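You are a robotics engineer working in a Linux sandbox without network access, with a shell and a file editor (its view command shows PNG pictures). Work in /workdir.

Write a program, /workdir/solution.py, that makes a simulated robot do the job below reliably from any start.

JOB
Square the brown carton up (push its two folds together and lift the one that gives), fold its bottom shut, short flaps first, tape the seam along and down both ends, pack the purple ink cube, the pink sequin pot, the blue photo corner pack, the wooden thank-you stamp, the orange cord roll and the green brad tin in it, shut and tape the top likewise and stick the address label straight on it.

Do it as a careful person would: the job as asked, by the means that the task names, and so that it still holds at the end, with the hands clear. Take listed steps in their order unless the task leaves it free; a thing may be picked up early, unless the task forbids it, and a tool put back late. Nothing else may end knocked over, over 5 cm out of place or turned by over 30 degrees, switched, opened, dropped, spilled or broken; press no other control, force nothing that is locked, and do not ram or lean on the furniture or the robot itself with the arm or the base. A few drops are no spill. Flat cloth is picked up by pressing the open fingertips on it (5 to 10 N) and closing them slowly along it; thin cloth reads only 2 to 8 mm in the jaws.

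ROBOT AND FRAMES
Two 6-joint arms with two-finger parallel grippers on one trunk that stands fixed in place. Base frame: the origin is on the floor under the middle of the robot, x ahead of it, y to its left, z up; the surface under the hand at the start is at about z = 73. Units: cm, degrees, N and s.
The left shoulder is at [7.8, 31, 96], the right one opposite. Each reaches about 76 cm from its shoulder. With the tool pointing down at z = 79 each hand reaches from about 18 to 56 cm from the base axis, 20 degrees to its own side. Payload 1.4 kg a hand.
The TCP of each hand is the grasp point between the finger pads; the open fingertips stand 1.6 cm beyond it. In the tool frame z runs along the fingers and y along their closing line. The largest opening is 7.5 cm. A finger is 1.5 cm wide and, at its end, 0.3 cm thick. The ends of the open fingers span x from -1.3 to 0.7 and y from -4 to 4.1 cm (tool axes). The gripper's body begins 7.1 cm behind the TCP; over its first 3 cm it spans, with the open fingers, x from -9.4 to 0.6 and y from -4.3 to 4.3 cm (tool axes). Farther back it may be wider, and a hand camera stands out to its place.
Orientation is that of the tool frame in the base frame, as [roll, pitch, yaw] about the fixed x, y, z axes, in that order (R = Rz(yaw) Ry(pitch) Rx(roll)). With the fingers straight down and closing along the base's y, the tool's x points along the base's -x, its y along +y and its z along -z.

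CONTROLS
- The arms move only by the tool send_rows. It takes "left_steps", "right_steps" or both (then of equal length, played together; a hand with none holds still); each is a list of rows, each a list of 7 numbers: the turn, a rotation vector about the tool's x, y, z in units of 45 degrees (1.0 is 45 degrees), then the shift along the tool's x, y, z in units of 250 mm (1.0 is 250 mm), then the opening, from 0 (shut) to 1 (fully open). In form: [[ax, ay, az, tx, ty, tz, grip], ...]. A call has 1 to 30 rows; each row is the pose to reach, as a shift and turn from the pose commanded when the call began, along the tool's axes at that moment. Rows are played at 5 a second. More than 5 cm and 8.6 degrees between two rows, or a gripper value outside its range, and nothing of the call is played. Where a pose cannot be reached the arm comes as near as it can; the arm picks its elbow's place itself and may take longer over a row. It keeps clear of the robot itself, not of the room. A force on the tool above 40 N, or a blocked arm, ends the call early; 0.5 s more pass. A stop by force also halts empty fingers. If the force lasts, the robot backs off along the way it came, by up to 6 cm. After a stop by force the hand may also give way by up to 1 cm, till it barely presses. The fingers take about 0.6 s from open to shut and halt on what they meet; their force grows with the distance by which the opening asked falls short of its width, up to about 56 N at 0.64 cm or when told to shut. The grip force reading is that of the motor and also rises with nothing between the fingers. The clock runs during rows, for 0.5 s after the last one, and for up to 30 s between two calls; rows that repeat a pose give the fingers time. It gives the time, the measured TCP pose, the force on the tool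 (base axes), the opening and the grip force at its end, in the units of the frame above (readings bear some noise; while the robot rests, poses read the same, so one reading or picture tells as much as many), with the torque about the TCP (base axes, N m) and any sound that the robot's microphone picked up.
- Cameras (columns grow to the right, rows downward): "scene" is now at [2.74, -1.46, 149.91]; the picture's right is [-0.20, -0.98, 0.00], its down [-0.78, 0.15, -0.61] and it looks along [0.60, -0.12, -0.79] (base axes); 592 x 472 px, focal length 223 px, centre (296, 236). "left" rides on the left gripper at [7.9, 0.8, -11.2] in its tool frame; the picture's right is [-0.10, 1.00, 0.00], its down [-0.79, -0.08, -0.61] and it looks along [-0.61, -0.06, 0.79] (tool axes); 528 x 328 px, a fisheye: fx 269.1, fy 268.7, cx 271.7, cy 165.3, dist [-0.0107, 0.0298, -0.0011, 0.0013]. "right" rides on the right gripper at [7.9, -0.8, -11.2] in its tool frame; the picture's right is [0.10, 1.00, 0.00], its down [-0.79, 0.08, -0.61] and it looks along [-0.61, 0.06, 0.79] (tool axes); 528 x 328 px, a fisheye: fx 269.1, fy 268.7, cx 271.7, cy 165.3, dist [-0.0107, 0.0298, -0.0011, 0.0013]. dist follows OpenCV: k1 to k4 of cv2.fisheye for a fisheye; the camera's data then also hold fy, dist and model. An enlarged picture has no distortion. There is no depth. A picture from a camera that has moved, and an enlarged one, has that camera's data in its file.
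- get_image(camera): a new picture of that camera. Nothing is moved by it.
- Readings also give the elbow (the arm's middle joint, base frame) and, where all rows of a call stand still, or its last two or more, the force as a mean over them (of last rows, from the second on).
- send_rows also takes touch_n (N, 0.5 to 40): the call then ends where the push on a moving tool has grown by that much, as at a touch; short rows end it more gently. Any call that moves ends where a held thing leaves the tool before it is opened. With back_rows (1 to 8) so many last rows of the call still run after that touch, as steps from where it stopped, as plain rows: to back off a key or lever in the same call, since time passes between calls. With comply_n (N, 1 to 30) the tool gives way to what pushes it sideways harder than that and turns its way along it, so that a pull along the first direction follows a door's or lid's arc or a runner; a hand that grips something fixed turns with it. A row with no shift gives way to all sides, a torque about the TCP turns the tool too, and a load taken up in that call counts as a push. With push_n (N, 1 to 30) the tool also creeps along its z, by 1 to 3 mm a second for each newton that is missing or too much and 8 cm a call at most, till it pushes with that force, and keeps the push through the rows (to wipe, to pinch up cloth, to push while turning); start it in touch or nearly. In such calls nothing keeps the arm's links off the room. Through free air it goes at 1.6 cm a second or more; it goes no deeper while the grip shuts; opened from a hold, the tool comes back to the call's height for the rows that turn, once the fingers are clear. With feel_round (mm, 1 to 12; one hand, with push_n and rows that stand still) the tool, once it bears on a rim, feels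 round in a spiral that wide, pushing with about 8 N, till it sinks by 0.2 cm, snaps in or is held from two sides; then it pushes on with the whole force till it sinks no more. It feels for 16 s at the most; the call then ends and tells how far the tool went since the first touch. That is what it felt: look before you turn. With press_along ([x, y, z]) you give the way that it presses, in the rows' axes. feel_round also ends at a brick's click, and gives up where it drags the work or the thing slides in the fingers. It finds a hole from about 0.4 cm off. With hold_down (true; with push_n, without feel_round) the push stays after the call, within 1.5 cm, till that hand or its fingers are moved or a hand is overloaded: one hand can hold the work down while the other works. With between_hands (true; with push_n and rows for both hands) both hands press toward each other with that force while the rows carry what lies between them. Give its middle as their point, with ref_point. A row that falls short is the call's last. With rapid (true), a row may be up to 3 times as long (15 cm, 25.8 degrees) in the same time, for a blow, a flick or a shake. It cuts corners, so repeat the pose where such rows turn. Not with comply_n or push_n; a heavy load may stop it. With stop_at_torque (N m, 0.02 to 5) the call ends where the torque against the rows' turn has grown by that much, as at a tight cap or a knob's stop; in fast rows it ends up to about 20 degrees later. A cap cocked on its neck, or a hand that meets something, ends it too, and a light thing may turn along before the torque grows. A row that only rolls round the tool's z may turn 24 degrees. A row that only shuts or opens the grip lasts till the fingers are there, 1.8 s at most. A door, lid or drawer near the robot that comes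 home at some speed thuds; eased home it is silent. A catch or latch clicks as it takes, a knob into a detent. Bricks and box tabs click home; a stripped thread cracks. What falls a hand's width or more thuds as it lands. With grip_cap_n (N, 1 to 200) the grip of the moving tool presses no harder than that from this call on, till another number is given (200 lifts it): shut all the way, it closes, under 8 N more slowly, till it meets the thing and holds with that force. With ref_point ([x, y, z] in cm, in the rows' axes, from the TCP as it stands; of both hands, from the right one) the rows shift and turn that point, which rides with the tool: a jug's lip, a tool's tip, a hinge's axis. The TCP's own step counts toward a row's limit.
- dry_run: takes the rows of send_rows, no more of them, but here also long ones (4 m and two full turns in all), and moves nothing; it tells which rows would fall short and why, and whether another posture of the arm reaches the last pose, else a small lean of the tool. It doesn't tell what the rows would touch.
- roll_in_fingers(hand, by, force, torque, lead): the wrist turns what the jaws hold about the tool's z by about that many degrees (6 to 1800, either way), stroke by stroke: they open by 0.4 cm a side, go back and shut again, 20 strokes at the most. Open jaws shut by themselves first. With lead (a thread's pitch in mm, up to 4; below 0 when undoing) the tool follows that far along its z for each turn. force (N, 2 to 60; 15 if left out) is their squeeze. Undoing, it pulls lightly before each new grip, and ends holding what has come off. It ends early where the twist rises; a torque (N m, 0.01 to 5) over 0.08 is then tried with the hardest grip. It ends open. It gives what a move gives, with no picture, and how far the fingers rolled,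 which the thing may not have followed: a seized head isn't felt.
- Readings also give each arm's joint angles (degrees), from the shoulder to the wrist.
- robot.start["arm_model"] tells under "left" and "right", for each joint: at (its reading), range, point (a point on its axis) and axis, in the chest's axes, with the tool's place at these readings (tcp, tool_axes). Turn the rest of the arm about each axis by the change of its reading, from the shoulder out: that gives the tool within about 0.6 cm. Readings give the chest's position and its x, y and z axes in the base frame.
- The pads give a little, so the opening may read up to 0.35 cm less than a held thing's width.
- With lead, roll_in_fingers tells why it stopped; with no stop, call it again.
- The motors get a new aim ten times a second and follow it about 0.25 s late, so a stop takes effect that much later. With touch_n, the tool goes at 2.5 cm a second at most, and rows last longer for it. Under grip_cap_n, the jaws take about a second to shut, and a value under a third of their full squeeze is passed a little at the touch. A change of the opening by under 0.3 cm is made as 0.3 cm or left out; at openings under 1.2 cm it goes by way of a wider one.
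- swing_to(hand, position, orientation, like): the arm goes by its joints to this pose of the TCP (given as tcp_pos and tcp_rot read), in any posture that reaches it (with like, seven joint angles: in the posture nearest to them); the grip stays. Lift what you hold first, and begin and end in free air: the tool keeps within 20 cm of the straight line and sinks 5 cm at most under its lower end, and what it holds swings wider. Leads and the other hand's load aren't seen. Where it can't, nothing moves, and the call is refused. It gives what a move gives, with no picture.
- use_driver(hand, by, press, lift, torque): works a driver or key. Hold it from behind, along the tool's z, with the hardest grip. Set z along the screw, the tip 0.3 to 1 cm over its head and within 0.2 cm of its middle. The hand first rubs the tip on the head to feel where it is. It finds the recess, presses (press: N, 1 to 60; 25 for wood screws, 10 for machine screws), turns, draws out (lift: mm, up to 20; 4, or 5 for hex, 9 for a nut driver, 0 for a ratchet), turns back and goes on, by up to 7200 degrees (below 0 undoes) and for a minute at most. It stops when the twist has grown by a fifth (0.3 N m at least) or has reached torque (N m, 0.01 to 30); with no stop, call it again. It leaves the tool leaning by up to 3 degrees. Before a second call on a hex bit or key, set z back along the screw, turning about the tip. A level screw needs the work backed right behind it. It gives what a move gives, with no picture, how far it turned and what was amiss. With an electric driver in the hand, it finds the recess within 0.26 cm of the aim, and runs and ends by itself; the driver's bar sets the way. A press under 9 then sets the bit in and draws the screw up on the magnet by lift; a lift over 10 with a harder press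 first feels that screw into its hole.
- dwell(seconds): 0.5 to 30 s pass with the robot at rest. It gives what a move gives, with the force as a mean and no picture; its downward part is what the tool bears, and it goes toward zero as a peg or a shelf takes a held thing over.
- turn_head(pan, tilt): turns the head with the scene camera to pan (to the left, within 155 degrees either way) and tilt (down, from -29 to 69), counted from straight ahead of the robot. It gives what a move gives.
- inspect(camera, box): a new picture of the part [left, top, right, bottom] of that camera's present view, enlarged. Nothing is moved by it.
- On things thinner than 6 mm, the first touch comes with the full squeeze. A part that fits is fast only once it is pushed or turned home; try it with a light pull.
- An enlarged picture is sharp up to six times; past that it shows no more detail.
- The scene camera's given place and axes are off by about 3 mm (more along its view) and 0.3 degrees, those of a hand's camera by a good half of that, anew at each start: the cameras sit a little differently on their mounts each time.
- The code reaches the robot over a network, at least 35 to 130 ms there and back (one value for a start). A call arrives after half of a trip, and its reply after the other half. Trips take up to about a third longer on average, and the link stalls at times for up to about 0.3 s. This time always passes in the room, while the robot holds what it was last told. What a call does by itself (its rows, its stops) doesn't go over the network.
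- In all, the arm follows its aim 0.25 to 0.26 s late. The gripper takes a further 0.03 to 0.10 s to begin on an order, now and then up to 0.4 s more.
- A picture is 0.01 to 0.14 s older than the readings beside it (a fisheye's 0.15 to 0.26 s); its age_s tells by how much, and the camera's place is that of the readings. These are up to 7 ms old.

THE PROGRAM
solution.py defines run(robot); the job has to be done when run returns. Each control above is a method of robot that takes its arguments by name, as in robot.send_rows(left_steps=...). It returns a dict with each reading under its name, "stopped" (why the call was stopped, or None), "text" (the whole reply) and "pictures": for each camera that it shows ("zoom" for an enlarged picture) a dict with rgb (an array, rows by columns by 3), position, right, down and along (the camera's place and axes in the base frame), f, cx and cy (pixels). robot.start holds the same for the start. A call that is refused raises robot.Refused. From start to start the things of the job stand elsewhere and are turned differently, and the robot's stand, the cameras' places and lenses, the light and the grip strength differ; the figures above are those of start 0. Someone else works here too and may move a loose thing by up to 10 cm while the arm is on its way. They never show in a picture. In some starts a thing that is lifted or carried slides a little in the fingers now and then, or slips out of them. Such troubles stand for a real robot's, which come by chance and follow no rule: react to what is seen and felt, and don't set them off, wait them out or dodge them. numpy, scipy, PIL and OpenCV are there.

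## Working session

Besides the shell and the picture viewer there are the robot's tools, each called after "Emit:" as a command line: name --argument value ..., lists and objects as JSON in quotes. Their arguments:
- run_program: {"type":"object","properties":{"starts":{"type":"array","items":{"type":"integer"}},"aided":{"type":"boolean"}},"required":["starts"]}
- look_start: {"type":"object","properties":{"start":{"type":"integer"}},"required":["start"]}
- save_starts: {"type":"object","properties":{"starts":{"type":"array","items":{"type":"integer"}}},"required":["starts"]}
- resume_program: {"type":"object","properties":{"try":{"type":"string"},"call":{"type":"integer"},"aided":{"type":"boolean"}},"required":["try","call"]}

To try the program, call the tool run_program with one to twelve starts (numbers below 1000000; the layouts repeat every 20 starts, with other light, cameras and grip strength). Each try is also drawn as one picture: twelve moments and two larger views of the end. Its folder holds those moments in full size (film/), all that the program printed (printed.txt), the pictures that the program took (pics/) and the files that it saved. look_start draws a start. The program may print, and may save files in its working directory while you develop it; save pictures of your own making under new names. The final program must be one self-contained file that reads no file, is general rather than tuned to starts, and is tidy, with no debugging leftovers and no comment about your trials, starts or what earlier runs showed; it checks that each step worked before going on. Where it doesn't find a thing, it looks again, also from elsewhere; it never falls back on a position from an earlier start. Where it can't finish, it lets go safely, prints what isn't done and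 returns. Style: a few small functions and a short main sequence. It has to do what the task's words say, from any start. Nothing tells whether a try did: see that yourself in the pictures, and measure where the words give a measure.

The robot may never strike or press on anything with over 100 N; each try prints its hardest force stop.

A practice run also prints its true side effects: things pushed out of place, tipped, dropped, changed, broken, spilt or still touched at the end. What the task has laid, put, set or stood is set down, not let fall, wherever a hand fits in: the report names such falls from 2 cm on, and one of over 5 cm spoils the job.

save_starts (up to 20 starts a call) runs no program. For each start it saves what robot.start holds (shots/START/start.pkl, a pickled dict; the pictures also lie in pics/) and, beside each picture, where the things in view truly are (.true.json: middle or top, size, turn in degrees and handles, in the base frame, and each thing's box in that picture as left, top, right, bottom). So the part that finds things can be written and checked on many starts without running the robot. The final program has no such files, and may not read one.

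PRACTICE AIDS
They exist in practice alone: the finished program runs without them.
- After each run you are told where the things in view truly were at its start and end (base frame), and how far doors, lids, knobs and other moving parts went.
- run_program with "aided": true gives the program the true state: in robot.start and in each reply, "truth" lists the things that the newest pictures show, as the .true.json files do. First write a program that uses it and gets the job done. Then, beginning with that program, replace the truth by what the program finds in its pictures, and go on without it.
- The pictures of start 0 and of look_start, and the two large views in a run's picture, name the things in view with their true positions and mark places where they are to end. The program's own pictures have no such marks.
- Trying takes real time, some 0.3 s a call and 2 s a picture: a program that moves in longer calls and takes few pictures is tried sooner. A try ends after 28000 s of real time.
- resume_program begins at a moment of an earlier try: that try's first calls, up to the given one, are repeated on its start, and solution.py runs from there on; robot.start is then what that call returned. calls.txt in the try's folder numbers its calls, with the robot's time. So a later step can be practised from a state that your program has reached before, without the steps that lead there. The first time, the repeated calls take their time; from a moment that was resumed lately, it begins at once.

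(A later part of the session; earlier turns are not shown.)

```bash
cd /workdir && sed -n 84,212p runs/103_start5/log.txt | cut -c1-230
```

```text
[206]  C[32.7, -16.2, 85.6] yaw-89 tilt90 rbf=89 w 89.1
[206] carton (2, 180) [ 40.8 -16. ] 1.1 skew -3.3 fit [69. 63.] moved [-0.1 -0.1 -1.8] err [0.5 0.1 0.1]
[206] ==== slide wall 881 cpu 19
[206] easiest left (40, 6) margin 35.0 gap 11.0
[214]  C[35.5, -23.0, 85.6] yaw-53 tilt90 rbf=89 w 90.0
[214] carton (2, 180) [ 42.2 -18.3] 37.5 skew -1.7 fit [87. 88.] moved [ 1.4 -2.4 36.4] err [0.6 0.1 0.5]
[214] ==== fold_long_flaps wall 920 cpu 21
[214] easiest right (0, 4) margin 6.0 gap 16.8
[219] (-10, -10) [-0.9  0.5  0.9] [0.6 0.2 0.9] [-0.1  0.1  0. ] [-0.   0.   0.1] C[35.5, -23.0, 85.6] -53.0 90 
[220] (-4, -4) [0.4 2.6 0. ] [-0.2 -1.  -0.2] [-0.2 -0.1 -0.1] [ 0.  -0.1 -0. ] C[35.5, -23.0, 85.6] -53.0 90 
[221] (1, 1) [ 0.6 -1.5 -0.2] [-1.5  1.3 -0.9] [ 0.  -0.1 -0.1] [ 0.1 -0.   0. ] C[35.5, -23.0, 85.6] -53.0 90 
[222] (6, 6) [ 0.3 -1.6  0.9] [-3.4  0.7 -1.8] [ 0.1 -0.  -0.1] [-0.1 -0.   0.1] C[35.5, -23.0, 85.6] -53.0 90 
[223] (11, 11) [ 2.2 -1.9  0.4] [-3.2  0.6  2.6] [ 0.4 -0.   0. ] [-0.4  0.   0.2] C[35.5, -23.0, 85.6] -53.0 90 
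[224] (16, 17) [ 2.6 -1.4  1.3] [-3.2 -0.2  7.5] [ 0.5 -0.1  0.1] [-0.3  0.   0.3] C[35.4, -23.0, 85.6] -53.0 90 f10 b7
[225] (21, 23) [ 2.6 -1.2  1.1] [-3.2 -0.3 11.1] [ 0.4 -0.2  0.3] [-0.2  0.   0.2] C[35.2, -23.2, 85.6] -53.0 90 f18 b9
[226] (25, 29) [3.4 0.3 5.6] [-2.2  0.6  8.1] [ 0.2 -0.3  0.5] [ 0.1 -0.  -0.1] C[34.9, -23.4, 85.6] -53.0 90 f30 b11
[227] (27, 35) [4.1 0.9 6.1] [-3.3  0.1  4.1] [ 0.1 -0.3  0.5] [-0.1 -0.  -0. ] C[34.9, -23.4, 85.6] -53.0 90 f35 b13 f5
[228] (28, 41) [3.9 0.  6.4] [-5.1 -0.   1.2] [ 0.2 -0.3  0.5] [-0.6  0.3 -0.1] C[35.1, -23.3, 85.6] -53.0 90 f38 b16
[229] (28, 47) [ 3.4 -0.6  5.9] [-6.1  0.5  2.9] [-0.  -0.3  0.4] [-0.7  0.2 -0. ] C[35.3, -23.1, 85.6] -53.0 90 f39 b20
[230] (28, 53) [ 2.3 -2.   4.6] [-7.   1.   2.6] [-0.1 -0.2  0.2] [-0.5  0.1  0.1] C[35.9, -23.0, 85.6] -51.0 90 f41 b23
[231] (29, 59) [ 3.  -1.9  4.5] [-6.8 -0.5  4.3] [-0.1 -0.   0. ] [-0.3 -0.   0.1] C[36.7, -23.0, 85.6] -48.0 90 f42 b28
[232] (32, 65) [ 2.9 -1.   5.1] [-7.   0.1  5.6] [-0.   0.2 -0.2] [-0.4  0.   0. ] C[37.2, -22.8, 85.6] -46.0 90 f43 b34
[233] (38, 70) [ 3.9 -0.3  3.7] [-6.4  0.1  5.9] [ 0.   0.4 -0.4] [-0.1 -0.   0.1] C[37.8, -22.5, 85.6] -44.0 90 f44 b43
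[234] (45, 74) [4.  1.8 2.2] [-6.6 -1.2  7.7] [ 0.1  0.4 -0.5] [-0.3 -0.1  0.2] C[37.9, -22.4, 85.6] -43.0 90 f45 b50
[235] (53, 78) [4.1 2.2 4.2] [-7.3 -2.2  8.1] [0.3 0.1 0.1] [-0.4 -0.2  0.2] C[38.0, -22.3, 85.6] -43.0 90 f46 b55
[236] (62, 82) [5.3 1.6 6.7] [-9.8 -0.8  8.9] [ 0.1 -0.2  0.3] [-0.3 -0.   0.1] C[38.6, -22.1, 85.6] -41.0 90 f46 b66
[237] (71, 85) [ 6.   6.1 11.6] [-9.9 -1.7  9.8] [ 0.4 -0.4  1. ] [-0.5 -0.   0.1] C[38.6, -22.2, 85.6] -41.0 90 f48 b65
[238] (80, 88) [ 8.9  7.7 13.8] [-11.3  -1.4  12. ] [ 0.7 -0.7  1.2] [-0.9 -0.   0.3] C[38.3, -22.5, 85.6] -41.0 90 f56 b67
[239] (87, 90) [5.3 0.1 6.2] [-9.  -0.2  8. ] [-0.3 -0.3  0.3] [-0.5  0.   0.1] C[38.4, -22.4, 85.6] -41.0 90 f80 b85
[240] (90, 90) [ 4.1 -0.   8. ] [-9.7 -1.  10.8] [-0.6 -0.1 -0.1] [ 0.3  0.2 -0.1] C[38.7, -22.0, 85.6] -41.0 90 f88 b90
[242] back [ 0.3 -0.2  1. ] [ 1.2 -0.1  1.2] C[38.3, -22.5, 85.6] -41.0 90 f63 b76
[243] back [ 0.2 -0.4 -0.2] [ 0.1  0.6 -0.8] C[38.3, -22.5, 85.6] -41.0 90 f52 b62
[244] back [-0.8  0.3 -1.9] [ 1.2 -0.5 -0.6] C[38.3, -22.5, 85.6] -41.0 90 b53 f52
[248]  C[38.3, -22.5, 85.6] yaw-41 tilt90 fbf=52 w 90.0
[248] carton (2, 280) [ 44.  -16.8] 49.3 skew -2.2 fit [83. 62.] moved [ 1.8  1.6 11.8] err [ 0.7 -0.   0.3]
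[249] ==== hold_and_tape wall 1074 cpu 22
[249] easiest left (5.5, 34) margin 28.0 gap 13.4
[252]  C[38.3, -22.5, 85.6] yaw-41 tilt90 lbf=89 fbf=52 bbf=53 rbf=89 w 87.5
[252] carton (2, 280) [ 43.  -17.6] 54.2 skew -5.9 fit [55.] moved [-1.  -0.9  4.9] err [-0.4 -0.9  5.2]
[254] 45 [-0.1  5.6  3.9] [ 1.5 -1.8  0.5] 7.1 C[38.3, -22.5, 85.6] -41.0 90 f52 b53
[256] 55 [-0.1  5.6  3. ] [-0.7  1.6 -0.1] 5.8 C[38.2, -22.6, 85.6] -41.0 90 f59 b59
[258] 63 [-0.1  5.7  2.2] [-1.   1.4  1.6] 5.0 C[38.2, -22.5, 85.6] -41.0 90 f67 b68
[260] 72 [-0.1  5.9  1. ] [ 1.5 -1.1  5.5] 4.3 C[38.2, -22.6, 85.6] -41.0 90 f80 b79
[262] 81 [ 0.  6. -0.] [0.  0.7 6. ] 3.9 C[38.2, -22.6, 85.6] -41.0 90 f89 b89
[264] 90 [ 0.   6.  -0.4] [-1.   1.9 18. ] 3.9 C[38.2, -22.6, 85.6] -41.0 90 f90 b90
[265] press 12 [ 0.   6.  -0.4] [-1.5  1.7 18. ] C[38.2, -22.6, 85.6] -41.0 90 f90 b90
[266] press 15.5 [ 0.1  6.2 -0.6] [-2.4  1.8 21.5] C[38.2, -22.6, 85.6] -41.0 90 f90 b90
[266] ==== gun wall 1125 cpu 23
[269] gun 2.2 [-0.3  1.2  0.5] [34.6, -64.1, 75.9] yaw 27.0 tilt 0 z [73.0, 78.8] [ 34.8 -63.7  73. ] 26.5
[271] ==== tape wall 1156 cpu 23
[271] TIGHT way right 0.9 23
[274] -15 2 err [ 0.  -0.1  0.4] true [  0.1 -14.9   2.7] F [-1.  3. -1.] C[38.2, -22.6, 85.6] -41.0 90 f9
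[275] pose [ 0.3 -0.8 -0.9  1.7  1.4  0.9] 74.4
[275] roller seen [ -0.4 -15.4   1.8] true [  0.1 -14.9   2.7]
[276] -15 -4.8 err [ 0.1  0.2 -0.1] true [  0.4 -14.7  -4.1] F [ 0. -4.  2.] C[38.2, -22.6, 85.6] -41.0 90 f9
[277] -14 -4.8 err [0.1 0.1 0. ] true [  0.4 -13.8  -4. ] F [ 0. -3.  1.] C[38.2, -22.6, 85.6] -41.0 90 f9
[278] -12.6 -4.8 err [ 0.2 -0.3 -0.1] true [  0.5 -13.   -4.1] F [ 0. -6.  1.] heard: rip C[38.2, -22.6, 85.6] -41.0 90 f9
[279] -12.6 -4.8 err [ 0.1 -0.   0. ] true [  0.2 -13.1  -4.1] F [-0. -6.  1.] heard: rip C[38.2, -22.6, 85.6] -41.0 90 f9
[280] -12.6 -4.8 err [0.1 0.2 0. ] true [  0. -13.  -4.] F [-0. -9.  2.] C[38.2, -22.6, 85.6] -41.0 90 f9
[281] -12.6 -4.0 err [-0.   0.2 -0.2] true [  0.2 -13.   -3.6] F [ 1. -7. -2.] heard: rip C[38.2, -22.6, 85.6] -41.0 90 f9
[282] -12.6 -3.2 err [-0.   0.2 -0.1] true [  0.2 -13.   -2.6] F [-1. -5. -1.] C[38.2, -22.6, 85.6] -41.0 90 f9
[283] -12.6 -2.4 err [-0.1  0.2  0. ] true [  0.2 -13.   -1.7] F [-0. -5. -2.] heard: rip C[38.2, -22.6, 85.6] -41.0 90 f9
[284] -12.6 -1.6 err [-0.1  0.2  0.1] true [  0.1 -12.9  -0.8] F [-2. -6. -2.] C[38.2, -22.6, 85.6] -41.0 90 f9
[285] -12.6 -0.8 err [0.  0.7 0.4] true [  0.  -12.3   0.4] F [-0. -4.  2.] heard: rip C[38.2, -22.6, 85.6] -41.0 90 f9
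[286] -12.6 0 err [-0.1  1.4  0.4] true [  0.1 -11.2   1.2] F [-0.  0.  0.] C[38.2, -22.6, 85.6] -41.0 90 f9
[287] -12.6 2.8 err [-0.1  0.8 -0.1] true [  0.2 -11.6   3.5] F [ 1. -3.  2.] C[38.2, -22.6, 85.6] -41.0 90 f9
[288] -9.8 2.8 err [-0.1  0.4 -0.2] true [ 0.2 -9.3  3.3] F [ 1. -4.  1.] C[38.2, -22.6, 85.6] -41.0 90 f9
[289] -9.8 1.2 err [-0.4 -0.  -0.7] true [-0.1 -9.8  1.4] F [ 0. -1.  2.] C[38.2, -22.6, 85.6] -41.0 90 f9
[290] -9.8 1.2 err [-0.3 -0.3 -0.9] true [ -0.  -10.    1.2] F [-1. -2.  6.] C[38.2, -22.6, 85.6] -41.0 90 f9
[291] -8.6 1.2 err [-0.1  0.8 -0.9] true [-0.  -7.7  1.2] F [-0. -1.  3.] heard: rip C[38.2, -22.6, 85.6] -41.0 90 f9
[292] -7.2 1.2 err [-0.2  0.4 -0.9] true [-0.1 -6.6  1.3] F [ 1. -4.  5.] heard: rip C[38.2, -22.6, 85.6] -41.0 90 f9
[293] -5.8 1.2 err [-0.1  0.1 -0.9] true [ 0.  -5.6  1.2] F [ 1. -3.  7.] C[38.2, -22.6, 85.6] -41.0 90 f9
[294] -4.4 1.2 err [-0.1  0.  -0.9] true [ 0.1 -4.2  1.2] F [ 1. -3.  5.] heard: rip C[38.2, -22.6, 85.6] -41.0 90 f9
[295] -3.0 1.2 err [ 0.   0.  -0.9] true [ 0.1 -2.9  1.2] F [-0. -3.  6.] heard: rip C[38.2, -22.6, 85.6] -41.0 90 f9
[296] -1.6 1.2 err [ 0.  -0.  -0.9] true [ 0.1 -1.5  1.2] F [ 1. -2.  5.] heard: rip C[38.2, -22.6, 85.6] -41.0 90 f9
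[297] easiest left (8.5, -120, 20, -150) margin 17.0 gap 1.3
[297] TIGHT way left -2.3 23
[300] press 0 [5.2 8.7 1.6] [1.  0.6 3.6] C[38.1, -22.6, 85.6] -41.0 90 b90 f90
[301] press 7.0 [5.2 8.7 1.2] [-2.3  3.2  9.7] C[38.1, -22.6, 85.6] -41.0 90 b90 f90
[302] press 12.8 [5.2 8.8 1. ] [ 2.8  0.7 17.5] C[38.1, -22.6, 85.6] -41.0 90 b90 f90
[302] SETBACK the long flaps do not lie flat
[302] REACH left 12 13 [43.2 -3.3 98. ] [23. 70. 29. 95. 19. 47.]
[303] STOPPED ['left hand out of reach, approached as far as the arm can: row 12 (row 12: joint 4 at its end (1 is at the shoulder); short by 1.1 cm and 0.0 degrees)']
[305] STOPPED ['left hand out of reach, approached as far as the arm can: row 8 (row 8: joint 4 at its end (1 is at the shoulder); short by 1.1 cm and 2.0 degrees)']
[306] TIGHT way right 0.6 0
[307] SOUND heard: snap
[314]  C[38.2, -22.4, 85.6] yaw-39 tilt90 fbf=90 ftf=2 w 90.0
[314] carton (2, 360) [ 43.7 -16.4] 50.6 skew -3.7 fit [67. 66.] moved [-0.3  0.3  1.3] err [ 0.7  0.  -0.4]
[315] ==== hold_and_tape wall 1374 cpu 27
[315] easiest left (5.5, 34) margin 30.0 gap 12.9
[321]  C[38.2, -22.4, 85.6] yaw-39 tilt90 lbf=90 fbf=90 bbf=90 rbf=90 w 87.4
[321] carton (2, 360) [ 43.8 -16.5] 50.9 skew -4.2 fit [58.] moved [ 0.  -0.1  0.3] err [ 0.7 -0.1 -0.1]
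[323] 45 [0.1 5.8 3.7] [ 1.5 -2.5  1.2] 7.2 C[38.2, -22.4, 85.6] -39.0 90 f90 b90
[325] 55 [0.1 6.1 2.7] [-0.2  0.6 -1.1] 5.9 C[38.2, -22.4, 85.6] -39.0 90 f90 b90
[327] 63 [0.3 6.9 1.3] [-0.5 -0.1 -0.5] 5.0 C[38.2, -22.4, 85.6] -39.0 90 f90 b90
[329] 72 [0.3 7.6 0.1] [-0.6  1.4  0.6] 4.4 C[38.3, -22.3, 85.6] -39.0 90 f90 b90
[331] 81 [ 0.2  7.6 -0.2] [-2.8  4.3 11.8] 3.9 C[38.3, -22.3, 85.6] -39.0 90 f90 b90
[333] 90 [ 0.2  7.7 -0.5] [-3.3  5.2 24.4] 3.9 C[38.3, -22.3, 85.6] -39.0 90 f90 b90
[334] press 12 [ 0.2  7.7 -0.5] [-4.   4.5 23.5] C[38.3, -22.3, 85.6] -39.0 90 f90 b90
[334] ==== gun wall 1416 cpu 28
[340] gun 2.2 [ 1.3 -3.3  2.7] [36.5, -64.1, 75.9] yaw 30.0 tilt 1 z [73.0, 78.9] [ 36.6 -63.7  73. ] 28.5
[342] ==== tape wall 1451 cpu 28
[342] REACH right 36 37 [ 60.6 -30.1 112.1] [-14.  48.  27.  60.  27. -28.]
[345] -15 2 err [ 1.1 -0.3  1.1] true [  1.8 -15.2   3.4] F [ 0. -2.  0.] C[38.2, -22.4, 85.6] -39.0 90 f9
[346] pose [ 1.2 -1.  -0.6 -2.2 -6.9 -2.8] 60.2
[346] roller seen [  2.1 -18.4   1.5] true [  1.8 -15.2   3.4]
[347] -15 -4.8 err [ 0.9 -1.   0.8] true [  0.5 -13.1  -1.9] F [ 1. -3.  1.] C[38.2, -22.4, 85.6] -39.0 90 f9
[348] -14 -4.8 err [ 0.8 -1.8  0.1] true [  0.3 -13.1  -2.7] F [ 0. -5.  1.] C[38.2, -22.4, 85.6] -39.0 90 f9
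[349] -12.6 -4.8 err [ 0.8 -2.9 -0.2] true [  0.4 -13.1  -3.2] F [ 0. -7.  1.] heard: rip C[38.2, -22.4, 85.6] -39.0 90 f9
[350] -12.6 -4.8 err [ 0.8 -2.3 -0.1] true [  0.4 -13.2  -3.2] F [  2. -11.   2.] C[38.2, -22.4, 85.6] -39.0 90 f9
[351] -12.6 -4.8 err [0.  0.1 0. ] true [ -0.4 -13.   -3. ] F [-1. -2. -2.] C[38.2, -22.4, 85.6] -39.0 90 f9
[352] -12.6 -4.0 err [-0.1  0.1 -0.1] true [ -0.5 -13.2  -2.5] F [-2. -3. -1.] C[38.2, -22.4, 85.6] -39.0 90 f9
[353] -12.6 -3.2 err [-0.1  0.1 -0.2] true [ -0.5 -13.   -1.6] F [-0. -3. -3.] heard: rip C[38.2, -22.4, 85.6] -39.0 90 f9
[354] -12.6 -2.4 err [-0.1  0.1 -0.1] true [ -0.6 -13.1  -0.9] F [-1. -3. -1.] C[38.2, -22.4, 85.6] -39.0 90 f9
[355] -12.6 -1.6 err [0.2 2.6 1.3] true [ -0.3 -10.4   1.5] F [-1.  1.  1.] heard: rip C[38.2, -22.4, 85.6] -39.0 90 f9
[356] -12.6 -0.8 err [-0.7  8.4  3.4] true [-1.2 -4.6  4.5] F [ 0. -1.  0.] C[38.2, -22.4, 85.6] -39.0 90 f9
[356] REACH right 2 3 [ 57.6 -28.4 110.3] [-14.  51.  25.  72.  21. -29.]
[357] -12.6 0 err [0.2 4.1 1.7] true [-0.3 -8.2  3.3] F [-1.  1.  1.] C[38.2, -22.4, 85.6] -39.0 90 f9
[357] REACH right 0 50 [ 57.6 -28.4 110.3] [-14.  51.  25.  72.  21. -29.]
[358] SOUND heard: snap
[358] STOPPED stopped in row 30 (left hand): the arm was blocked; the commanded pose is now the measured one
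[359] SETBACK the tape gun was stopped or lost
[361] TIGHT way left -0.6 0
[367] STOPPED stopped in row 7 (right hand): the force on the tool changed by as much as was asked; the commanded pose now lies on the row's line, as far along as the tool got
[371]  C[38.5, -23.4, 85.6] yaw-39 tilt90 fbf=90 w 90.0
[371] carton (2, 360) [ 44.1 -17.5] 50.5 skew -3.8 fit [69. 68.] moved [ 0.3 -1.  -0.1] err [ 0.8 -0.  -0.5]
[372] easiest right (0, (18, 0), 0) margin 30.0 gap 5.1
[377] gun 2.2 [ 1.4 -2.3  1.2] [38.7, -59.1, 75.9] yaw 30.0 tilt 0 z [73.0, 78.8] [ 38.7 -58.8  73. ] 31.0
[386] ==== hold_and_tape wall 1683 cpu 31
```

```bash
cd /workdir && grep -n "====\|SETBACK\|STOPPED\|REACH\|SOUND\|TIGHT" runs/103_start16/log.txt | cut -c1-200; grep -n "====\|SETBACK\|STOPPED\|REACH\|SOUND\|TIGHT" runs/103_start1/log.txt | cut -c1-200; grep -h "carton (., 280)" runs/103_start1/log.txt runs/103_start16/log.txt | cut -c1-150
```

```text
1:[0] ==== prepare wall 0 cpu 0
4:[6] ==== calibrate wall 23 cpu 2
7:[89] ==== move_gun wall 391 cpu 12
10:[90] TIGHT way right 0.1 23
14:[103] ==== set_up wall 451 cpu 13
15:[103] ==== square_up wall 451 cpu 13
56:[154] ==== stand_up wall 654 cpu 16
71:[165] ==== seal wall 724 cpu 17
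72:[165] ==== fold_short_flaps wall 724 cpu 17
81:[197] ==== slide wall 854 cpu 19
85:[205] ==== fold_long_flaps wall 898 cpu 20
114:[241] ==== hold_and_tape wall 1048 cpu 22
126:[261] ==== gun wall 1100 cpu 23
128:[268] ==== tape wall 1137 cpu 23
129:[268] TIGHT way right 0.9 23
155:[294] TIGHT way left -2.6 23
182:[324] SOUND heard: snap
190:[339] ==== turn_over wall 1444 cpu 27
191:[339] ==== quarter_turn wall 1444 cpu 27
212:[361] ==== quarter_turn wall 1533 cpu 29
233:[383] ==== pack_all wall 1621 cpu 30
234:[383] ==== pack wall 1621 cpu 30
242:[394] STOPPED stopped in row 8 (right hand): the force on the tool changed by as much as was asked; the commanded pose now lies on the row's line, as far along as the tool got
245:[398] ==== pack wall 1706 cpu 32
253:[413] STOPPED stopped in row 8 (right hand): the force on the tool changed by as much as was asked; the commanded pose now lies on the row's line, as far along as the tool got
256:[418] ==== pack wall 1800 cpu 34
263:[428] STOPPED stopped in row 3 (left hand): the force on the tool changed by as much as was asked; the commanded pose now lies on the row's line, as far along as the tool got
272:[439] STOPPED stopped in row 1 (right hand): the force on the tool changed by as much as was asked; the commanded pose now lies on the row's line, as far along as the tool got
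281:[454] STOPPED stopped in row 8 (right hand): the force on the tool changed by as much as was asked; the commanded pose now lies on the row's line, as far along as the tool got
284:[458] ==== pack wall 2012 cpu 38
288:[459] TIGHT way left -0.2 23
290:[462] STOPPED ["left hand out of reach, approached as far as the arm can: row 1 (row 1: the arm would meet the robot's body; short by 0.6 cm and 0.0 degrees)"]
291:[463] STOPPED ["left hand out of reach, approached as far as the arm can: row 1 (row 1: the arm would meet the robot's body; short by 2.4 cm and 1.0 degrees)"]
296:[467] TIGHT way left -0.2 23
298:[470] STOPPED ["left hand out of reach, approached as far as the arm can: row 1 (row 1: the arm would meet the robot's body; short by 1.1 cm and 0.0 degrees)"]
299:[471] STOPPED ["left hand out of reach, approached as far as the arm can: row 1 (row 1: the arm would meet the robot's body; short by 2.7 cm and 0.0 degrees)"]
304:[475] TIGHT way left -0.2 23
306:[478] STOPPED ["left hand out of reach, approached as far as the arm can: row 1 (row 1: the arm would meet the robot's body; short by 0.6 cm and 0.0 degrees)"]
307:[479] STOPPED ["left hand out of reach, approached as far as the arm can: row 1 (row 1: the arm would meet the robot's body; short by 2.4 cm and 0.0 degrees)"]
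312:[483] TIGHT way left -0.2 23
314:[486] STOPPED ["left hand out of reach, approached as far as the arm can: row 1 (row 1: the arm would meet the robot's body; short by 0.9 cm and 0.0 degrees)"]
315:[487] STOPPED ["left hand out of reach, approached as far as the arm can: row 1 (row 1: the arm would meet the robot's body; short by 2.5 cm and 0.0 degrees)"]
320:[491] TIGHT way left -0.2 23
322:[494] STOPPED ["left hand out of reach, approached as far as the arm can: row 1 (row 1: the arm would meet the robot's body; short by 0.8 cm and 0.0 degrees)"]
323:[495] STOPPED ["left hand out of reach, approached as far as the arm can: row 1 (row 1: the arm would meet the robot's body; short by 2.3 cm and 1.0 degrees)"]
328:[499] TIGHT way left -0.2 23
330:[502] STOPPED ["left hand out of reach, approached as far as the arm can: row 1 (row 1: the arm would meet the robot's body; short by 0.9 cm and 0.0 degrees)"]
331:[503] STOPPED ["left hand out of reach, approached as far as the arm can: row 1 (row 1: the arm would meet the robot's body; short by 2.4 cm and 0.0 degrees)"]
336:[507] TIGHT way left -0.2 23
338:[510] STOPPED ["left hand out of reach, approached as far as the arm can: row 1 (row 1: the arm would meet the robot's body; short by 0.6 cm and 0.0 degrees)"]
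339:[511] STOPPED ["left hand out of reach, approached as far as the arm can: row 1 (row 1: the arm would meet the robot's body; short by 2.2 cm and 0.0 degrees)"]
344:[515] TIGHT way left -0.2 23
346:[518] STOPPED ["left hand out of reach, approached as far as the arm can: row 1 (row 1: the arm would meet the robot's body; short by 0.8 cm and 0.0 degrees)"]
347:[519] STOPPED ["left hand out of reach, approached as far as the arm can: row 1 (row 1: the arm would meet the robot's body; short by 2.4 cm and 0.0 degrees)"]
350:[527] ==== pack wall 2286 cpu 45
354:[528] TIGHT way left 0.6 23
358:[537] STOPPED stopped in row 3 (left hand): the force on the tool changed by as much as was asked; the commanded pose now lies on the row's line, as far along as the tool got
368:[552] STOPPED stopped in row 8 (right hand): the force on the tool changed by as much as was asked; the commanded pose now lies on the row's line, as far along as the tool got
371:[556] ==== pack wall 2432 cpu 47
375:[557] TIGHT way left 0.7 23
379:[565] STOPPED stopped in row 3 (left hand): the force on the tool changed by as much as was asked; the commanded pose now lies on the row's line, as far along as the tool got
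389:[581] STOPPED stopped in row 8 (right hand): the force on the tool changed by as much as was asked; the commanded pose now lies on the row's line, as far along as the tool got
393:[587] ==== pack wall 2590 cpu 51
397:[588] TIGHT way left -0.2 23
399:[591] STOPPED ["left hand out of reach, approached as far as the arm can: row 1 (row 1: the arm would meet the robot's body; short by 0.7 cm and 0.0 degrees)"]
400:[592] STOPPED ["left hand out of reach, approached as far as the arm can: row 1 (row 1: the arm would meet the robot's body; short by 2.5 cm and 0.0 degrees)"]
405:[596] TIGHT way left -0.2 23
407:[599] STOPPED ["left hand out of reach, approached as far as the arm can: row 1 (row 1: the arm would meet the robot's body; short by 0.9 cm and 0.0 degrees)"]
408:[600] STOPPED ["left hand out of reach, approached as far as the arm can: row 1 (row 1: the arm would meet the robot's body; short by 2.4 cm and 0.0 degrees)"]
413:[604] TIGHT way left -0.2 23
415:[607] STOPPED ["left hand out of reach, approached as far as the arm can: row 1 (row 1: the arm would meet the robot's body; short by 1.0 cm and 0.0 degrees)"]
416:[608] STOPPED ["left hand out of reach, approached as far as the arm can: row 1 (row 1: the arm would meet the robot's body; short by 2.4 cm and 0.0 degrees)"]
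421:[612] TIGHT way left -0.2 23
423:[615] STOPPED ["left hand out of reach, approached as far as the arm can: row 1 (row 1: the arm would meet the robot's body; short by 0.7 cm and 0.0 degrees)"]
424:[616] STOPPED ["left hand out of reach, approached as far as the arm can: row 1 (row 1: the arm would meet the robot's body; short by 2.4 cm and 0.0 degrees)"]
429:[620] TIGHT way left -0.2 23
431:[623] STOPPED ["left hand out of reach, approached as far as the arm can: row 1 (row 1: the arm would meet the robot's body; short by 0.9 cm and 0.0 degrees)"]
432:[624] STOPPED ["left hand out of reach, approached as far as the arm can: row 1 (row 1: the arm would meet the robot's body; short by 2.4 cm and 0.0 degrees)"]
437:[628] TIGHT way left -0.2 23
439:[631] STOPPED ["left hand out of reach, approached as far as the arm can: row 1 (row 1: the arm would meet the robot's body; short by 1.2 cm and 0.0 degrees)"]
440:[632] STOPPED ["left hand out of reach, approached as far as the arm can: row 1 (row 1: the arm would meet the robot's body; short by 2.7 cm and 0.0 degrees)"]
445:[636] TIGHT way left -0.2 23
447:[639] STOPPED ["left hand out of reach, approached as far as the arm can: row 1 (row 1: the arm would meet the robot's body; short by 1.0 cm and 0.0 degrees)"]
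448:[640] STOPPED ["left hand out of reach, approached as far as the arm can: row 1 (row 1: the arm would meet the robot's body; short by 2.4 cm and 0.0 degrees)"]
453:[644] TIGHT way left -0.2 23
455:[647] STOPPED ["left hand out of reach, approached as far as the arm can: row 1 (row 1: the arm would meet the robot's body; short by 0.7 cm and 0.0 degrees)"]
456:[648] STOPPED ["left hand out of reach, approached as far as the arm can: row 1 (row 1: the arm would meet the robot's body; short by 2.2 cm and 0.0 degrees)"]
462:[663] TIGHT way right -0.4 23
1:[0] ==== prepare wall 0 cpu 0
4:[6] ==== calibrate wall 21 cpu 2
7:[88] ==== move_gun wall 371 cpu 12
13:[103] ==== set_up wall 431 cpu 13
14:[103] ==== square_up wall 431 cpu 13
58:[158] ==== stand_up wall 637 cpu 16
73:[170] ==== seal wall 709 cpu 17
74:[170] ==== fold_short_flaps wall 709 cpu 17
83:[202] ==== slide wall 842 cpu 19
87:[210] ==== fold_long_flaps wall 880 cpu 21
116:[245] ==== hold_and_tape wall 1022 cpu 22
128:[265] ==== gun wall 1074 cpu 23
130:[271] ==== tape wall 1109 cpu 24
131:[271] TIGHT way right 0.9 23
157:[297] TIGHT way left -2.6 23
184:[329] SOUND heard: snap
192:[343] ==== turn_over wall 1398 cpu 27
193:[343] ==== quarter_turn wall 1398 cpu 27
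214:[364] ==== quarter_turn wall 1485 cpu 29
217:[364] TIGHT way left 0.7 23
236:[386] ==== pack_all wall 1575 cpu 31
237:[386] ==== pack wall 1575 cpu 31
244:[396] STOPPED stopped in row 3 (left hand): the force on the tool changed by as much as was asked; the commanded pose now lies on the row's line, as far along as the tool got
254:[413] STOPPED stopped in row 8 (right hand): the force on the tool changed by as much as was asked; the commanded pose now lies on the row's line, as far along as the tool got
257:[417] ==== pack wall 1728 cpu 34
264:[428] STOPPED stopped in row 3 (left hand): the force on the tool changed by as much as was asked; the commanded pose now lies on the row's line, as far along as the tool got
274:[445] STOPPED stopped in row 8 (right hand): the force on the tool changed by as much as was asked; the commanded pose now lies on the row's line, as far along as the tool got
277:[450] ==== pack wall 1886 cpu 38
285:[465] STOPPED stopped in row 8 (right hand): the force on the tool changed by as much as was asked; the commanded pose now lies on the row's line, as far along as the tool got
288:[469] ==== pack wall 1983 cpu 39
295:[481] STOPPED stopped in row 3 (left hand): the force on the tool changed by as much as was asked; the commanded pose now lies on the row's line, as far along as the tool got
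305:[499] STOPPED stopped in row 8 (right hand): the force on the tool changed by as much as was asked; the commanded pose now lies on the row's line, as far along as the tool got
308:[504] ==== pack wall 2157 cpu 42
315:[514] STOPPED stopped in row 3 (left hand): the force on the tool changed by as much as was asked; the commanded pose now lies on the row's line, as far along as the tool got
325:[532] STOPPED stopped in row 8 (right hand): the force on the tool changed by as much as was asked; the commanded pose now lies on the row's line, as far along as the tool got
328:[536] ==== pack wall 2308 cpu 45
342:[558] ==== seal wall 2403 cpu 49
343:[558] ==== slide wall 2403 cpu 49
347:[566] ==== fold_short_flaps wall 2440 cpu 50
356:[598] ==== slide wall 2590 cpu 52
360:[609] ==== fold_long_flaps wall 2649 cpu 53
389:[644] ==== hold_and_tape wall 2804 cpu 55
400:[661] ==== gun wall 2856 cpu 56
402:[668] ==== tape wall 2899 cpu 56
403:[668] TIGHT way right 0.9 23
429:[694] TIGHT way left -2.8 23
455:[726] SOUND heard: snap
463:[740] ==== stick_label wall 3255 cpu 60
473:[752] TIGHT way right 0.5 23
484:[770] ==== tidy_up wall 3432 cpu 62
[244] carton (2, 280) [ 43.9 -16.8] 45.4 skew -2.8 fit [80. 62.] moved [1.8 1.2 8.1] err [-0.1 -0.6 -0.6]
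[251] carton (2, 280) [ 43.7 -16.9] 46.1 skew -4.0 fit [54.] moved [-0.3 -0.2  0.7] err [-0.3 -0.7  0.1]
[342] carton (2, 280) [ 44.1 -16.8] 47.1 skew -2.9 fit [75. 76.] moved [ 0.1 -0.1  1.6] err [-0.2 -0.4  0.1]
[643] carton (4, 280) [ 42.6 -18.3] 37.9 skew 3.1 fit [75. 64.] moved [ 0.6 -0.   1. ] err [-0.3 -0.5 -0.1]
[648] carton (4, 280) [ 41.4 -19.2] 43.8 skew -6.3 fit [50.] moved [-1.2 -0.8  5.9] err [-1.4 -1.3  5.8]
[240] carton (2, 280) [ 43.4 -16.7] 44.0 skew -3.0 fit [84. 66.] moved [1.2 1.4 7. ] err [ 0.7 -0.5  0. ]
[247] carton (2, 280) [ 43.3 -16.9] 44.6 skew -3.1 fit [55.] moved [-0.  -0.1  0.6] err [ 0.6 -0.7  0.6]
[338] carton (2, 280) [ 43.5 -16.8] 44.5 skew -3.4 fit [73. 75.] moved [ 0.2 -0.1  0.5] err [ 0.7 -0.5 -0.5]
```

```bash
cd /workdir && awk '/==== pack_all/{f=1} f' runs/103_start16/log.txt | cut -c1-210 | grep -v "C\[.*w 9\|C\[.*w 8" | head -150
```

```text
[383] ==== pack_all wall 1621 cpu 30
[383] ==== pack wall 1621 cpu 30
[384] purple ink cube [30.3 11.2 85.6  0.3] 89.2 [29.9, 11.1, 74.6] yaw 85.0 tilt 0 z [73.4, 75.8]
[384] easiest right (-90, 0, 2.6) margin 26.0 gap 1.6
[385] carton (4, 0) [ 41.4 -24.9] 3.2 skew 2.2 fit [86.] moved [-0.   0.1  0. ] err [ 0.4 -0.7  0.2]
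[385] easiest right (-90, 0, 2.6) margin 26.0 gap 1.6
[388] hover [30.9 11.  85.3  0.2] 71.8 [29.9, 11.1, 74.6] yaw 85.0 tilt 0 z [73.4, 75.8]
[392] took 3.4 [29.9, 11.2, 78.7] yaw 85.0 tilt 1 z [77.4, 79.9]
[394] STOPPED stopped in row 8 (right hand): the force on the tool changed by as much as was asked; the commanded pose now lies on the row's line, as far along as the tool got
[394] set [ 1.1 -0.  -0.6] [-0.2  0.  -0.1] [45.2, -17.8, 76.0] yaw 3.0 tilt 33 z [73.7, 78.3] C[49.7, -23.5, 78.2] -86.0 90 f90 b90
[397] left it [45.3, -17.7, 74.9] yaw 8.0 tilt 0 z [73.7, 76.1]
[398] ==== pack wall 1706 cpu 32
[399] pink sequin pot [  30.4   18.4 -117.     0.3] 70.2 [30.0, 18.4, 74.8] yaw 89.0 tilt 0 z [73.4, 76.2]
[399] easiest right (-135, 20, 2.6) margin 20.0 gap 1.7
[400] carton (4, 0) [ 42.4 -24.8] 5.1 skew 1.9 fit [85.] moved [0.9 0.  1.9] err [ 0.4 -0.8  1.1]
[400] easiest right (-135, 20, 2.6) margin 20.0 gap 1.7
[404] hover [  30.1   19.1 -120.1    1.4] 68.1 [30.0, 18.4, 74.8] yaw 89.0 tilt 0 z [73.4, 76.2]
[411] took 3.9 [29.9, 18.5, 79.7] yaw 90.0 tilt 0 z [78.3, 81.1]
[413] STOPPED stopped in row 8 (right hand): the force on the tool changed by as much as was asked; the commanded pose now lies on the row's line, as far along as the tool got
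[413] set [-0.2 -0.1 -1. ] [ 0.3 -0.1  1.5] [40.9, -31.1, 76.0] yaw 69.0 tilt 40 z [73.2, 78.8] C[49.6, -23.5, 78.3] -86.0 90 b90 f90
[416] left it [41.1, -32.3, 75.1] yaw 73.0 tilt 0 z [73.7, 76.5]
[418] ==== pack wall 1800 cpu 34
[419] blue photo corner pack [30.7 26.7 -4.8  0.3] 65.5 [30.2, 26.0, 74.7] yaw 85.0 tilt 0 z [73.4, 76.0]
[419] easiest right (-90, -10, 2.6) margin -44.0 gap 1.3
[419] easiest left (-90, 0, 2.6) margin 35.0 gap 1.8
[421] hover [30.3 26.1 -4.6  0.5] 79.2 [30.2, 26.0, 74.7] yaw 85.0 tilt 0 z [73.4, 76.0]
[425] took 3.3 [30.1, 26.0, 79.5] yaw 85.0 tilt 0 z [78.2, 80.8]
[425] aside 28.0 3.0 -30 0.0
[428] STOPPED stopped in row 3 (left hand): the force on the tool changed by as much as was asked; the commanded pose now lies on the row's line, as far along as the tool got
[428] set [ 0.  -0.1  0.2] [0.2 0.1 0.2] [27.3, 2.3, 74.3] yaw 60.0 tilt 0 z [73.0, 75.6] C[49.6, -23.5, 78.2] -86.0 90 b90
[431] left it [27.3, 2.3, 74.3] yaw 60.0 tilt 0 z [73.0, 75.6]
[434] blue photo corner pack [ 27.5   2.1 -31.1   0.3] 84.4 [27.3, 2.3, 74.3] yaw 60.0 tilt 0 z [73.0, 75.6]
[434] easiest right (90, 0, 2.6) margin 41.0 gap 2.2
[435] carton (4, 0) [ 42.4 -24.8] 4.8 skew 2.0 fit [87.] moved [ 0.   0.  -0.3] err [ 0.4 -0.8  0.8]
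[435] easiest right (90, 0, 2.6) margin 41.0 gap 2.2
[437] hover [ 31.1   2.8 -28.5   0.6] 61.2 [32.6, 2.7, 74.3] yaw 60.0 tilt 0 z [73.0, 75.6]
[439] STOPPED stopped in row 1 (right hand): the force on the tool changed by as much as was asked; the commanded pose now lies on the row's line, as far along as the tool got
[440] took 6.0 [33.1, 2.7, 74.3] yaw 60.0 tilt 0 z [73.0, 75.6]
[442] blue photo corner pack [ 33.3   2.5 -29.7   0.3] 82.2 [33.1, 2.7, 74.3] yaw 60.0 tilt 0 z [73.0, 75.6]
[442] easiest right (90, 0, 2.6) margin 34.0 gap 2.1
[443] carton (4, 0) [ 42.3 -24.8] 5.1 skew 1.7 fit [86.] moved [-0.   0.   0.4] err [ 0.4 -0.8  1.1]
[443] easiest right (90, 0, 2.6) margin 34.0 gap 2.1
[446] hover [ 33.7   3.  -29.8   0.4] 76.1 [33.1, 2.7, 74.3] yaw 60.0 tilt 0 z [73.0, 75.6]
[450] took 3.3 [33.0, 2.7, 78.7] yaw 60.0 tilt 0 z [77.4, 80.0]
[454] STOPPED stopped in row 8 (right hand): the force on the tool changed by as much as was asked; the commanded pose now lies on the row's line, as far along as the tool got
[454] set [ 0.1  0.1 -0.4] [ 1.6 -0.6  0.2] [40.4, -20.5, 75.3] yaw -84.0 tilt 15 z [73.4, 77.3] C[49.6, -23.5, 78.3] -86.0 90 b90 f90
[457] left it [40.4, -20.2, 75.0] yaw -84.0 tilt 0 z [73.7, 76.3]
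[458] ==== pack wall 2012 cpu 38
[459] wooden stamp [22.6 10.8  1.4  0.3] 92.3 [22.2, 10.9, 74.7] yaw 90.0 tilt 0 z [73.4, 76.0]
[459] easiest right (90, 20, 2.6) margin 63.0 gap -0.7
[459] easiest left (-90, -10, 2.6) margin 44.0 gap -0.6
[459] TIGHT way left -0.2 23
[461] hover [22.2 11.2  0.   0.3] 88.0 [22.2, 10.9, 74.7] yaw 90.0 tilt 0 z [73.4, 76.0]
[462] STOPPED ["left hand out of reach, approached as far as the arm can: row 1 (row 1: the arm would meet the robot's body; short by 0.6 cm and 0.0 degrees)"]
[463] STOPPED ["left hand out of reach, approached as far as the arm can: row 1 (row 1: the arm would meet the robot's body; short by 2.4 cm and 1.0 degrees)"]
[464] took 6.0 [22.2, 10.9, 74.7] yaw 90.0 tilt 0 z [73.4, 76.0]
[467] wooden stamp [22.6 10.8  0.9  0.3] 92.5 [22.2, 10.9, 74.7] yaw 90.0 tilt 0 z [73.4, 76.0]
[467] easiest right (90, 0, 2.6) margin 30.0 gap -0.7
[467] easiest left (-90, 0, 2.6) margin 42.0 gap -0.6
[467] TIGHT way left -0.2 23
[469] hover [22.2 10.8  0.3  0. ] 86.8 [22.2, 10.9, 74.7] yaw 90.0 tilt 0 z [73.4, 76.0]
[470] STOPPED ["left hand out of reach, approached as far as the arm can: row 1 (row 1: the arm would meet the robot's body; short by 1.1 cm and 0.0 degrees)"]
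[471] STOPPED ["left hand out of reach, approached as far as the arm can: row 1 (row 1: the arm would meet the robot's body; short by 2.7 cm and 0.0 degrees)"]
[472] took 6.0 [22.2, 10.9, 74.7] yaw 90.0 tilt 0 z [73.4, 76.0]
[475] wooden stamp [22.6 10.8  0.4  0.3] 92.1 [22.2, 10.9, 74.7] yaw 90.0 tilt 0 z [73.4, 76.0]
[475] easiest right (90, 0, 2.6) margin 30.0 gap -0.6
[475] easiest left (-90, 0, 2.6) margin 42.0 gap -0.6
[475] TIGHT way left -0.2 23
[477] hover [22.1 10.9  0.1 -0.1] 86.2 [22.2, 10.9, 74.7] yaw 90.0 tilt 0 z [73.4, 76.0]
[478] STOPPED ["left hand out of reach, approached as far as the arm can: row 1 (row 1: the arm would meet the robot's body; short by 0.6 cm and 0.0 degrees)"]
[479] STOPPED ["left hand out of reach, approached as far as the arm can: row 1 (row 1: the arm would meet the robot's body; short by 2.4 cm and 0.0 degrees)"]
[480] took 6.0 [22.2, 10.9, 74.7] yaw 90.0 tilt 0 z [73.4, 76.0]
[483] wooden stamp [22.6 10.8  0.3  0.3] 92.4 [22.2, 10.9, 74.7] yaw 90.0 tilt 0 z [73.4, 76.0]
[483] easiest right (90, 0, 2.6) margin 30.0 gap -0.6
[483] easiest left (-90, 0, 2.6) margin 42.0 gap -0.6
[483] TIGHT way left -0.2 23
[485] hover [22.1 10.8  0.2  0. ] 86.3 [22.2, 10.9, 74.7] yaw 90.0 tilt 0 z [73.4, 76.0]
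[486] STOPPED ["left hand out of reach, approached as far as the arm can: row 1 (row 1: the arm would meet the robot's body; short by 0.9 cm and 0.0 degrees)"]
[487] STOPPED ["left hand out of reach, approached as far as the arm can: row 1 (row 1: the arm would meet the robot's body; short by 2.5 cm and 0.0 degrees)"]
[488] took 6.0 [22.2, 10.9, 74.7] yaw 90.0 tilt 0 z [73.4, 76.0]
[491] wooden stamp [22.6 10.8  1.2  0.3] 93.1 [22.2, 10.9, 74.7] yaw 90.0 tilt 0 z [73.4, 76.0]
[491] easiest right (90, 20, 2.6) margin 63.0 gap -0.7
[491] easiest left (-90, -10, 2.6) margin 44.0 gap -0.6
[491] TIGHT way left -0.2 23
[493] hover [22.2 11.1  0.5  0.3] 87.8 [22.2, 10.9, 74.7] yaw 90.0 tilt 0 z [73.4, 76.0]
[494] STOPPED ["left hand out of reach, approached as far as the arm can: row 1 (row 1: the arm would meet the robot's body; short by 0.8 cm and 0.0 degrees)"]
[495] STOPPED ["left hand out of reach, approached as far as the arm can: row 1 (row 1: the arm would meet the robot's body; short by 2.3 cm and 1.0 degrees)"]
[496] took 6.0 [22.2, 10.9, 74.7] yaw 90.0 tilt 0 z [73.4, 76.0]
[499] wooden stamp [22.6 10.8  0.7  0.3] 93.4 [22.2, 10.9, 74.7] yaw 90.0 tilt 0 z [73.4, 76.0]
[499] easiest right (90, 0, 2.6) margin 30.0 gap -0.7
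[499] easiest left (-90, 0, 2.6) margin 42.0 gap -0.6
[499] TIGHT way left -0.2 23
[501] hover [22.1 10.8  0.   0.1] 85.0 [22.2, 10.9, 74.7] yaw 90.0 tilt 0 z [73.4, 76.0]
[502] STOPPED ["left hand out of reach, approached as far as the arm can: row 1 (row 1: the arm would meet the robot's body; short by 0.9 cm and 0.0 degrees)"]
[503] STOPPED ["left hand out of reach, approached as far as the arm can: row 1 (row 1: the arm would meet the robot's body; short by 2.4 cm and 0.0 degrees)"]
[504] took 6.0 [22.2, 10.9, 74.7] yaw 90.0 tilt 0 z [73.4, 76.0]
[507] wooden stamp [22.6 10.8  0.8  0.3] 93.2 [22.2, 10.9, 74.7] yaw 90.0 tilt 0 z [73.4, 76.0]
[507] easiest right (90, 0, 2.6) margin 30.0 gap -0.7
[507] easiest left (-90, 0, 2.6) margin 42.0 gap -0.6
[507] TIGHT way left -0.2 23
[509] hover [22.1 10.8  0.   0. ] 86.7 [22.2, 10.9, 74.7] yaw 90.0 tilt 0 z [73.4, 76.0]
[510] STOPPED ["left hand out of reach, approached as far as the arm can: row 1 (row 1: the arm would meet the robot's body; short by 0.6 cm and 0.0 degrees)"]
[511] STOPPED ["left hand out of reach, approached as far as the arm can: row 1 (row 1: the arm would meet the robot's body; short by 2.2 cm and 0.0 degrees)"]
[512] took 6.0 [22.2, 10.9, 74.7] yaw 90.0 tilt 0 z [73.4, 76.0]
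[515] wooden stamp [22.6 10.8  1.   0.3] 92.2 [22.2, 10.9, 74.7] yaw 90.0 tilt 0 z [73.4, 76.0]
[515] easiest right (90, 20, 2.6) margin 63.0 gap -0.7
[515] easiest left (-90, 0, 2.6) margin 42.0 gap -0.6
[515] TIGHT way left -0.2 23
[517] hover [22.1 10.9 -0.3  0.1] 85.2 [22.2, 10.9, 74.7] yaw 90.0 tilt 0 z [73.4, 76.0]
[518] STOPPED ["left hand out of reach, approached as far as the arm can: row 1 (row 1: the arm would meet the robot's body; short by 0.8 cm and 0.0 degrees)"]
[519] STOPPED ["left hand out of reach, approached as far as the arm can: row 1 (row 1: the arm would meet the robot's body; short by 2.4 cm and 0.0 degrees)"]
[520] took 6.0 [22.2, 10.9, 74.7] yaw 90.0 tilt 0 z [73.4, 76.0]
[525] inside 40.8 -20.1 45.3 [22.2, 10.9, 74.7] yaw 90.0 tilt 0 z [73.4, 76.0]
[527] ==== pack wall 2286 cpu 45
[528] orange cord roll [  22.6   18.4 -101.3    0.3] 79.9 [22.4, 18.6, 74.9] yaw 86.0 tilt 0 z [73.4, 76.4]
[528] easiest right (-180, 10, 2.6) margin 16.0 gap -0.7
[528] easiest left (165, -10, 2.6) margin 23.0 gap 0.5
[528] TIGHT way left 0.6 23
[530] hover [ 22.9  18.3 -94.2  -0.1] 88.6 [22.4, 18.6, 74.9] yaw 86.0 tilt 0 z [73.4, 76.4]
[534] took 3.8 [22.7, 18.5, 79.8] yaw 88.0 tilt 0 z [78.3, 81.4]
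[534] aside 28.0 3.0 -180 0.0
[537] STOPPED stopped in row 3 (left hand): the force on the tool changed by as much as was asked; the commanded pose now lies on the row's line, as far along as the tool got
[537] set [ 0.  -0.1 -0.2] [ 1.5 -0.8  2. ] [28.2, 3.0, 74.5] yaw 9.0 tilt 1 z [73.0, 76.1] C[49.6, -23.5, 78.2] -86.0 90 b90
[540] left it [28.3, 3.0, 74.5] yaw 9.0 tilt 0 z [73.0, 76.0]
[542] orange cord roll [ 28.4   2.8 111.1   0.3] 86.8 [28.3, 3.0, 74.5] yaw 9.0 tilt 0 z [73.0, 76.0]
[542] easiest right (-150, 0, 2.6) margin 26.0 gap 2.5
[543] carton (4, 0) [ 42.4 -24.8] 5.1 skew 2.1 fit [84.] moved [ 0.  0. -0.] err [ 0.4 -0.7  1.1]
[543] easiest right (-150, 0, 2.6) margin 26.0 gap 2.5
[546] hover [ 29.    2.5 106.    0.2] 87.3 [28.3, 3.0, 74.5] yaw 9.0 tilt 0 z [73.0, 76.0]
[550] took 3.8 [28.2, 3.0, 79.4] yaw 10.0 tilt 0 z [77.9, 80.9]
[552] STOPPED stopped in row 8 (right hand): the force on the tool changed by as much as was asked; the commanded pose now lies on the row's line, as far along as the tool got
[552] set [-0.  -0.1 -1. ] [-0.2 -0.1  0.9] [45.3, -22.7, 75.5] yaw -37.0 tilt 21 z [73.1, 77.9] C[49.6, -23.5, 78.2] -86.0 90 f90 b90
[555] left it [45.8, -22.5, 74.9] yaw -35.0 tilt 0 z [73.4, 76.4]
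[556] ==== pack wall 2432 cpu 47
[557] green brad tin [ 22.9  26.2 -66.6   0.3] 77.5 [22.6, 26.2, 74.5] yaw 91.0 tilt 0 z [73.4, 75.6]
[557] easiest right (150, 20, 2.6) margin -13.0 gap -0.7
[557] easiest left (0, -10, 2.6) margin 29.0 gap 0.7
[557] TIGHT way left 0.7 23
[559] hover [ 22.5  26.3 -56.2   0.6] 82.6 [22.6, 26.2, 74.5] yaw 91.0 tilt 0 z [73.4, 75.6]
[563] took 4.1 [22.4, 26.2, 79.3] yaw 91.0 tilt 0 z [78.2, 80.4]
[563] aside 28.0 3.0 -105 0.0
[565] STOPPED stopped in row 3 (left hand): the force on the tool changed by as much as was asked; the commanded pose now lies on the row's line, as far along as the tool got
[565] set [0.  0.1 0.3] [ 0.3 -0.4  0.7] [27.6, 2.6, 74.1] yaw 53.0 tilt 0 z [73.0, 75.2] C[49.6, -23.5, 78.2] -86.0 90 b90
[568] left it [27.6, 2.6, 74.1] yaw 53.0 tilt 0 z [73.0, 75.2]
[570] green brad tin [ 27.9   2.5 -81.6   0.3] 90.2 [27.6, 2.6, 74.1] yaw 53.0 tilt 0 z [73.0, 75.2]
[570] easiest right (-180, 0, 2.6) margin 42.0 gap 2.0
[571] carton (4, 0) [ 42.5 -24.8] 4.9 skew 1.8 fit [87.] moved [ 0.1 -0.1 -0.2] err [ 0.5 -0.8  0.9]
[571] easiest right (-180, 0, 2.6) margin 42.0 gap 2.0
[574] hover [ 27.9   3.1 -77.7   0.7] 76.6 [27.6, 2.6, 74.1] yaw 53.0 tilt 0 z [73.0, 75.2]
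[579] took 4.0 [27.6, 2.5, 78.8] yaw 53.0 tilt 0 z [77.7, 79.9]
```

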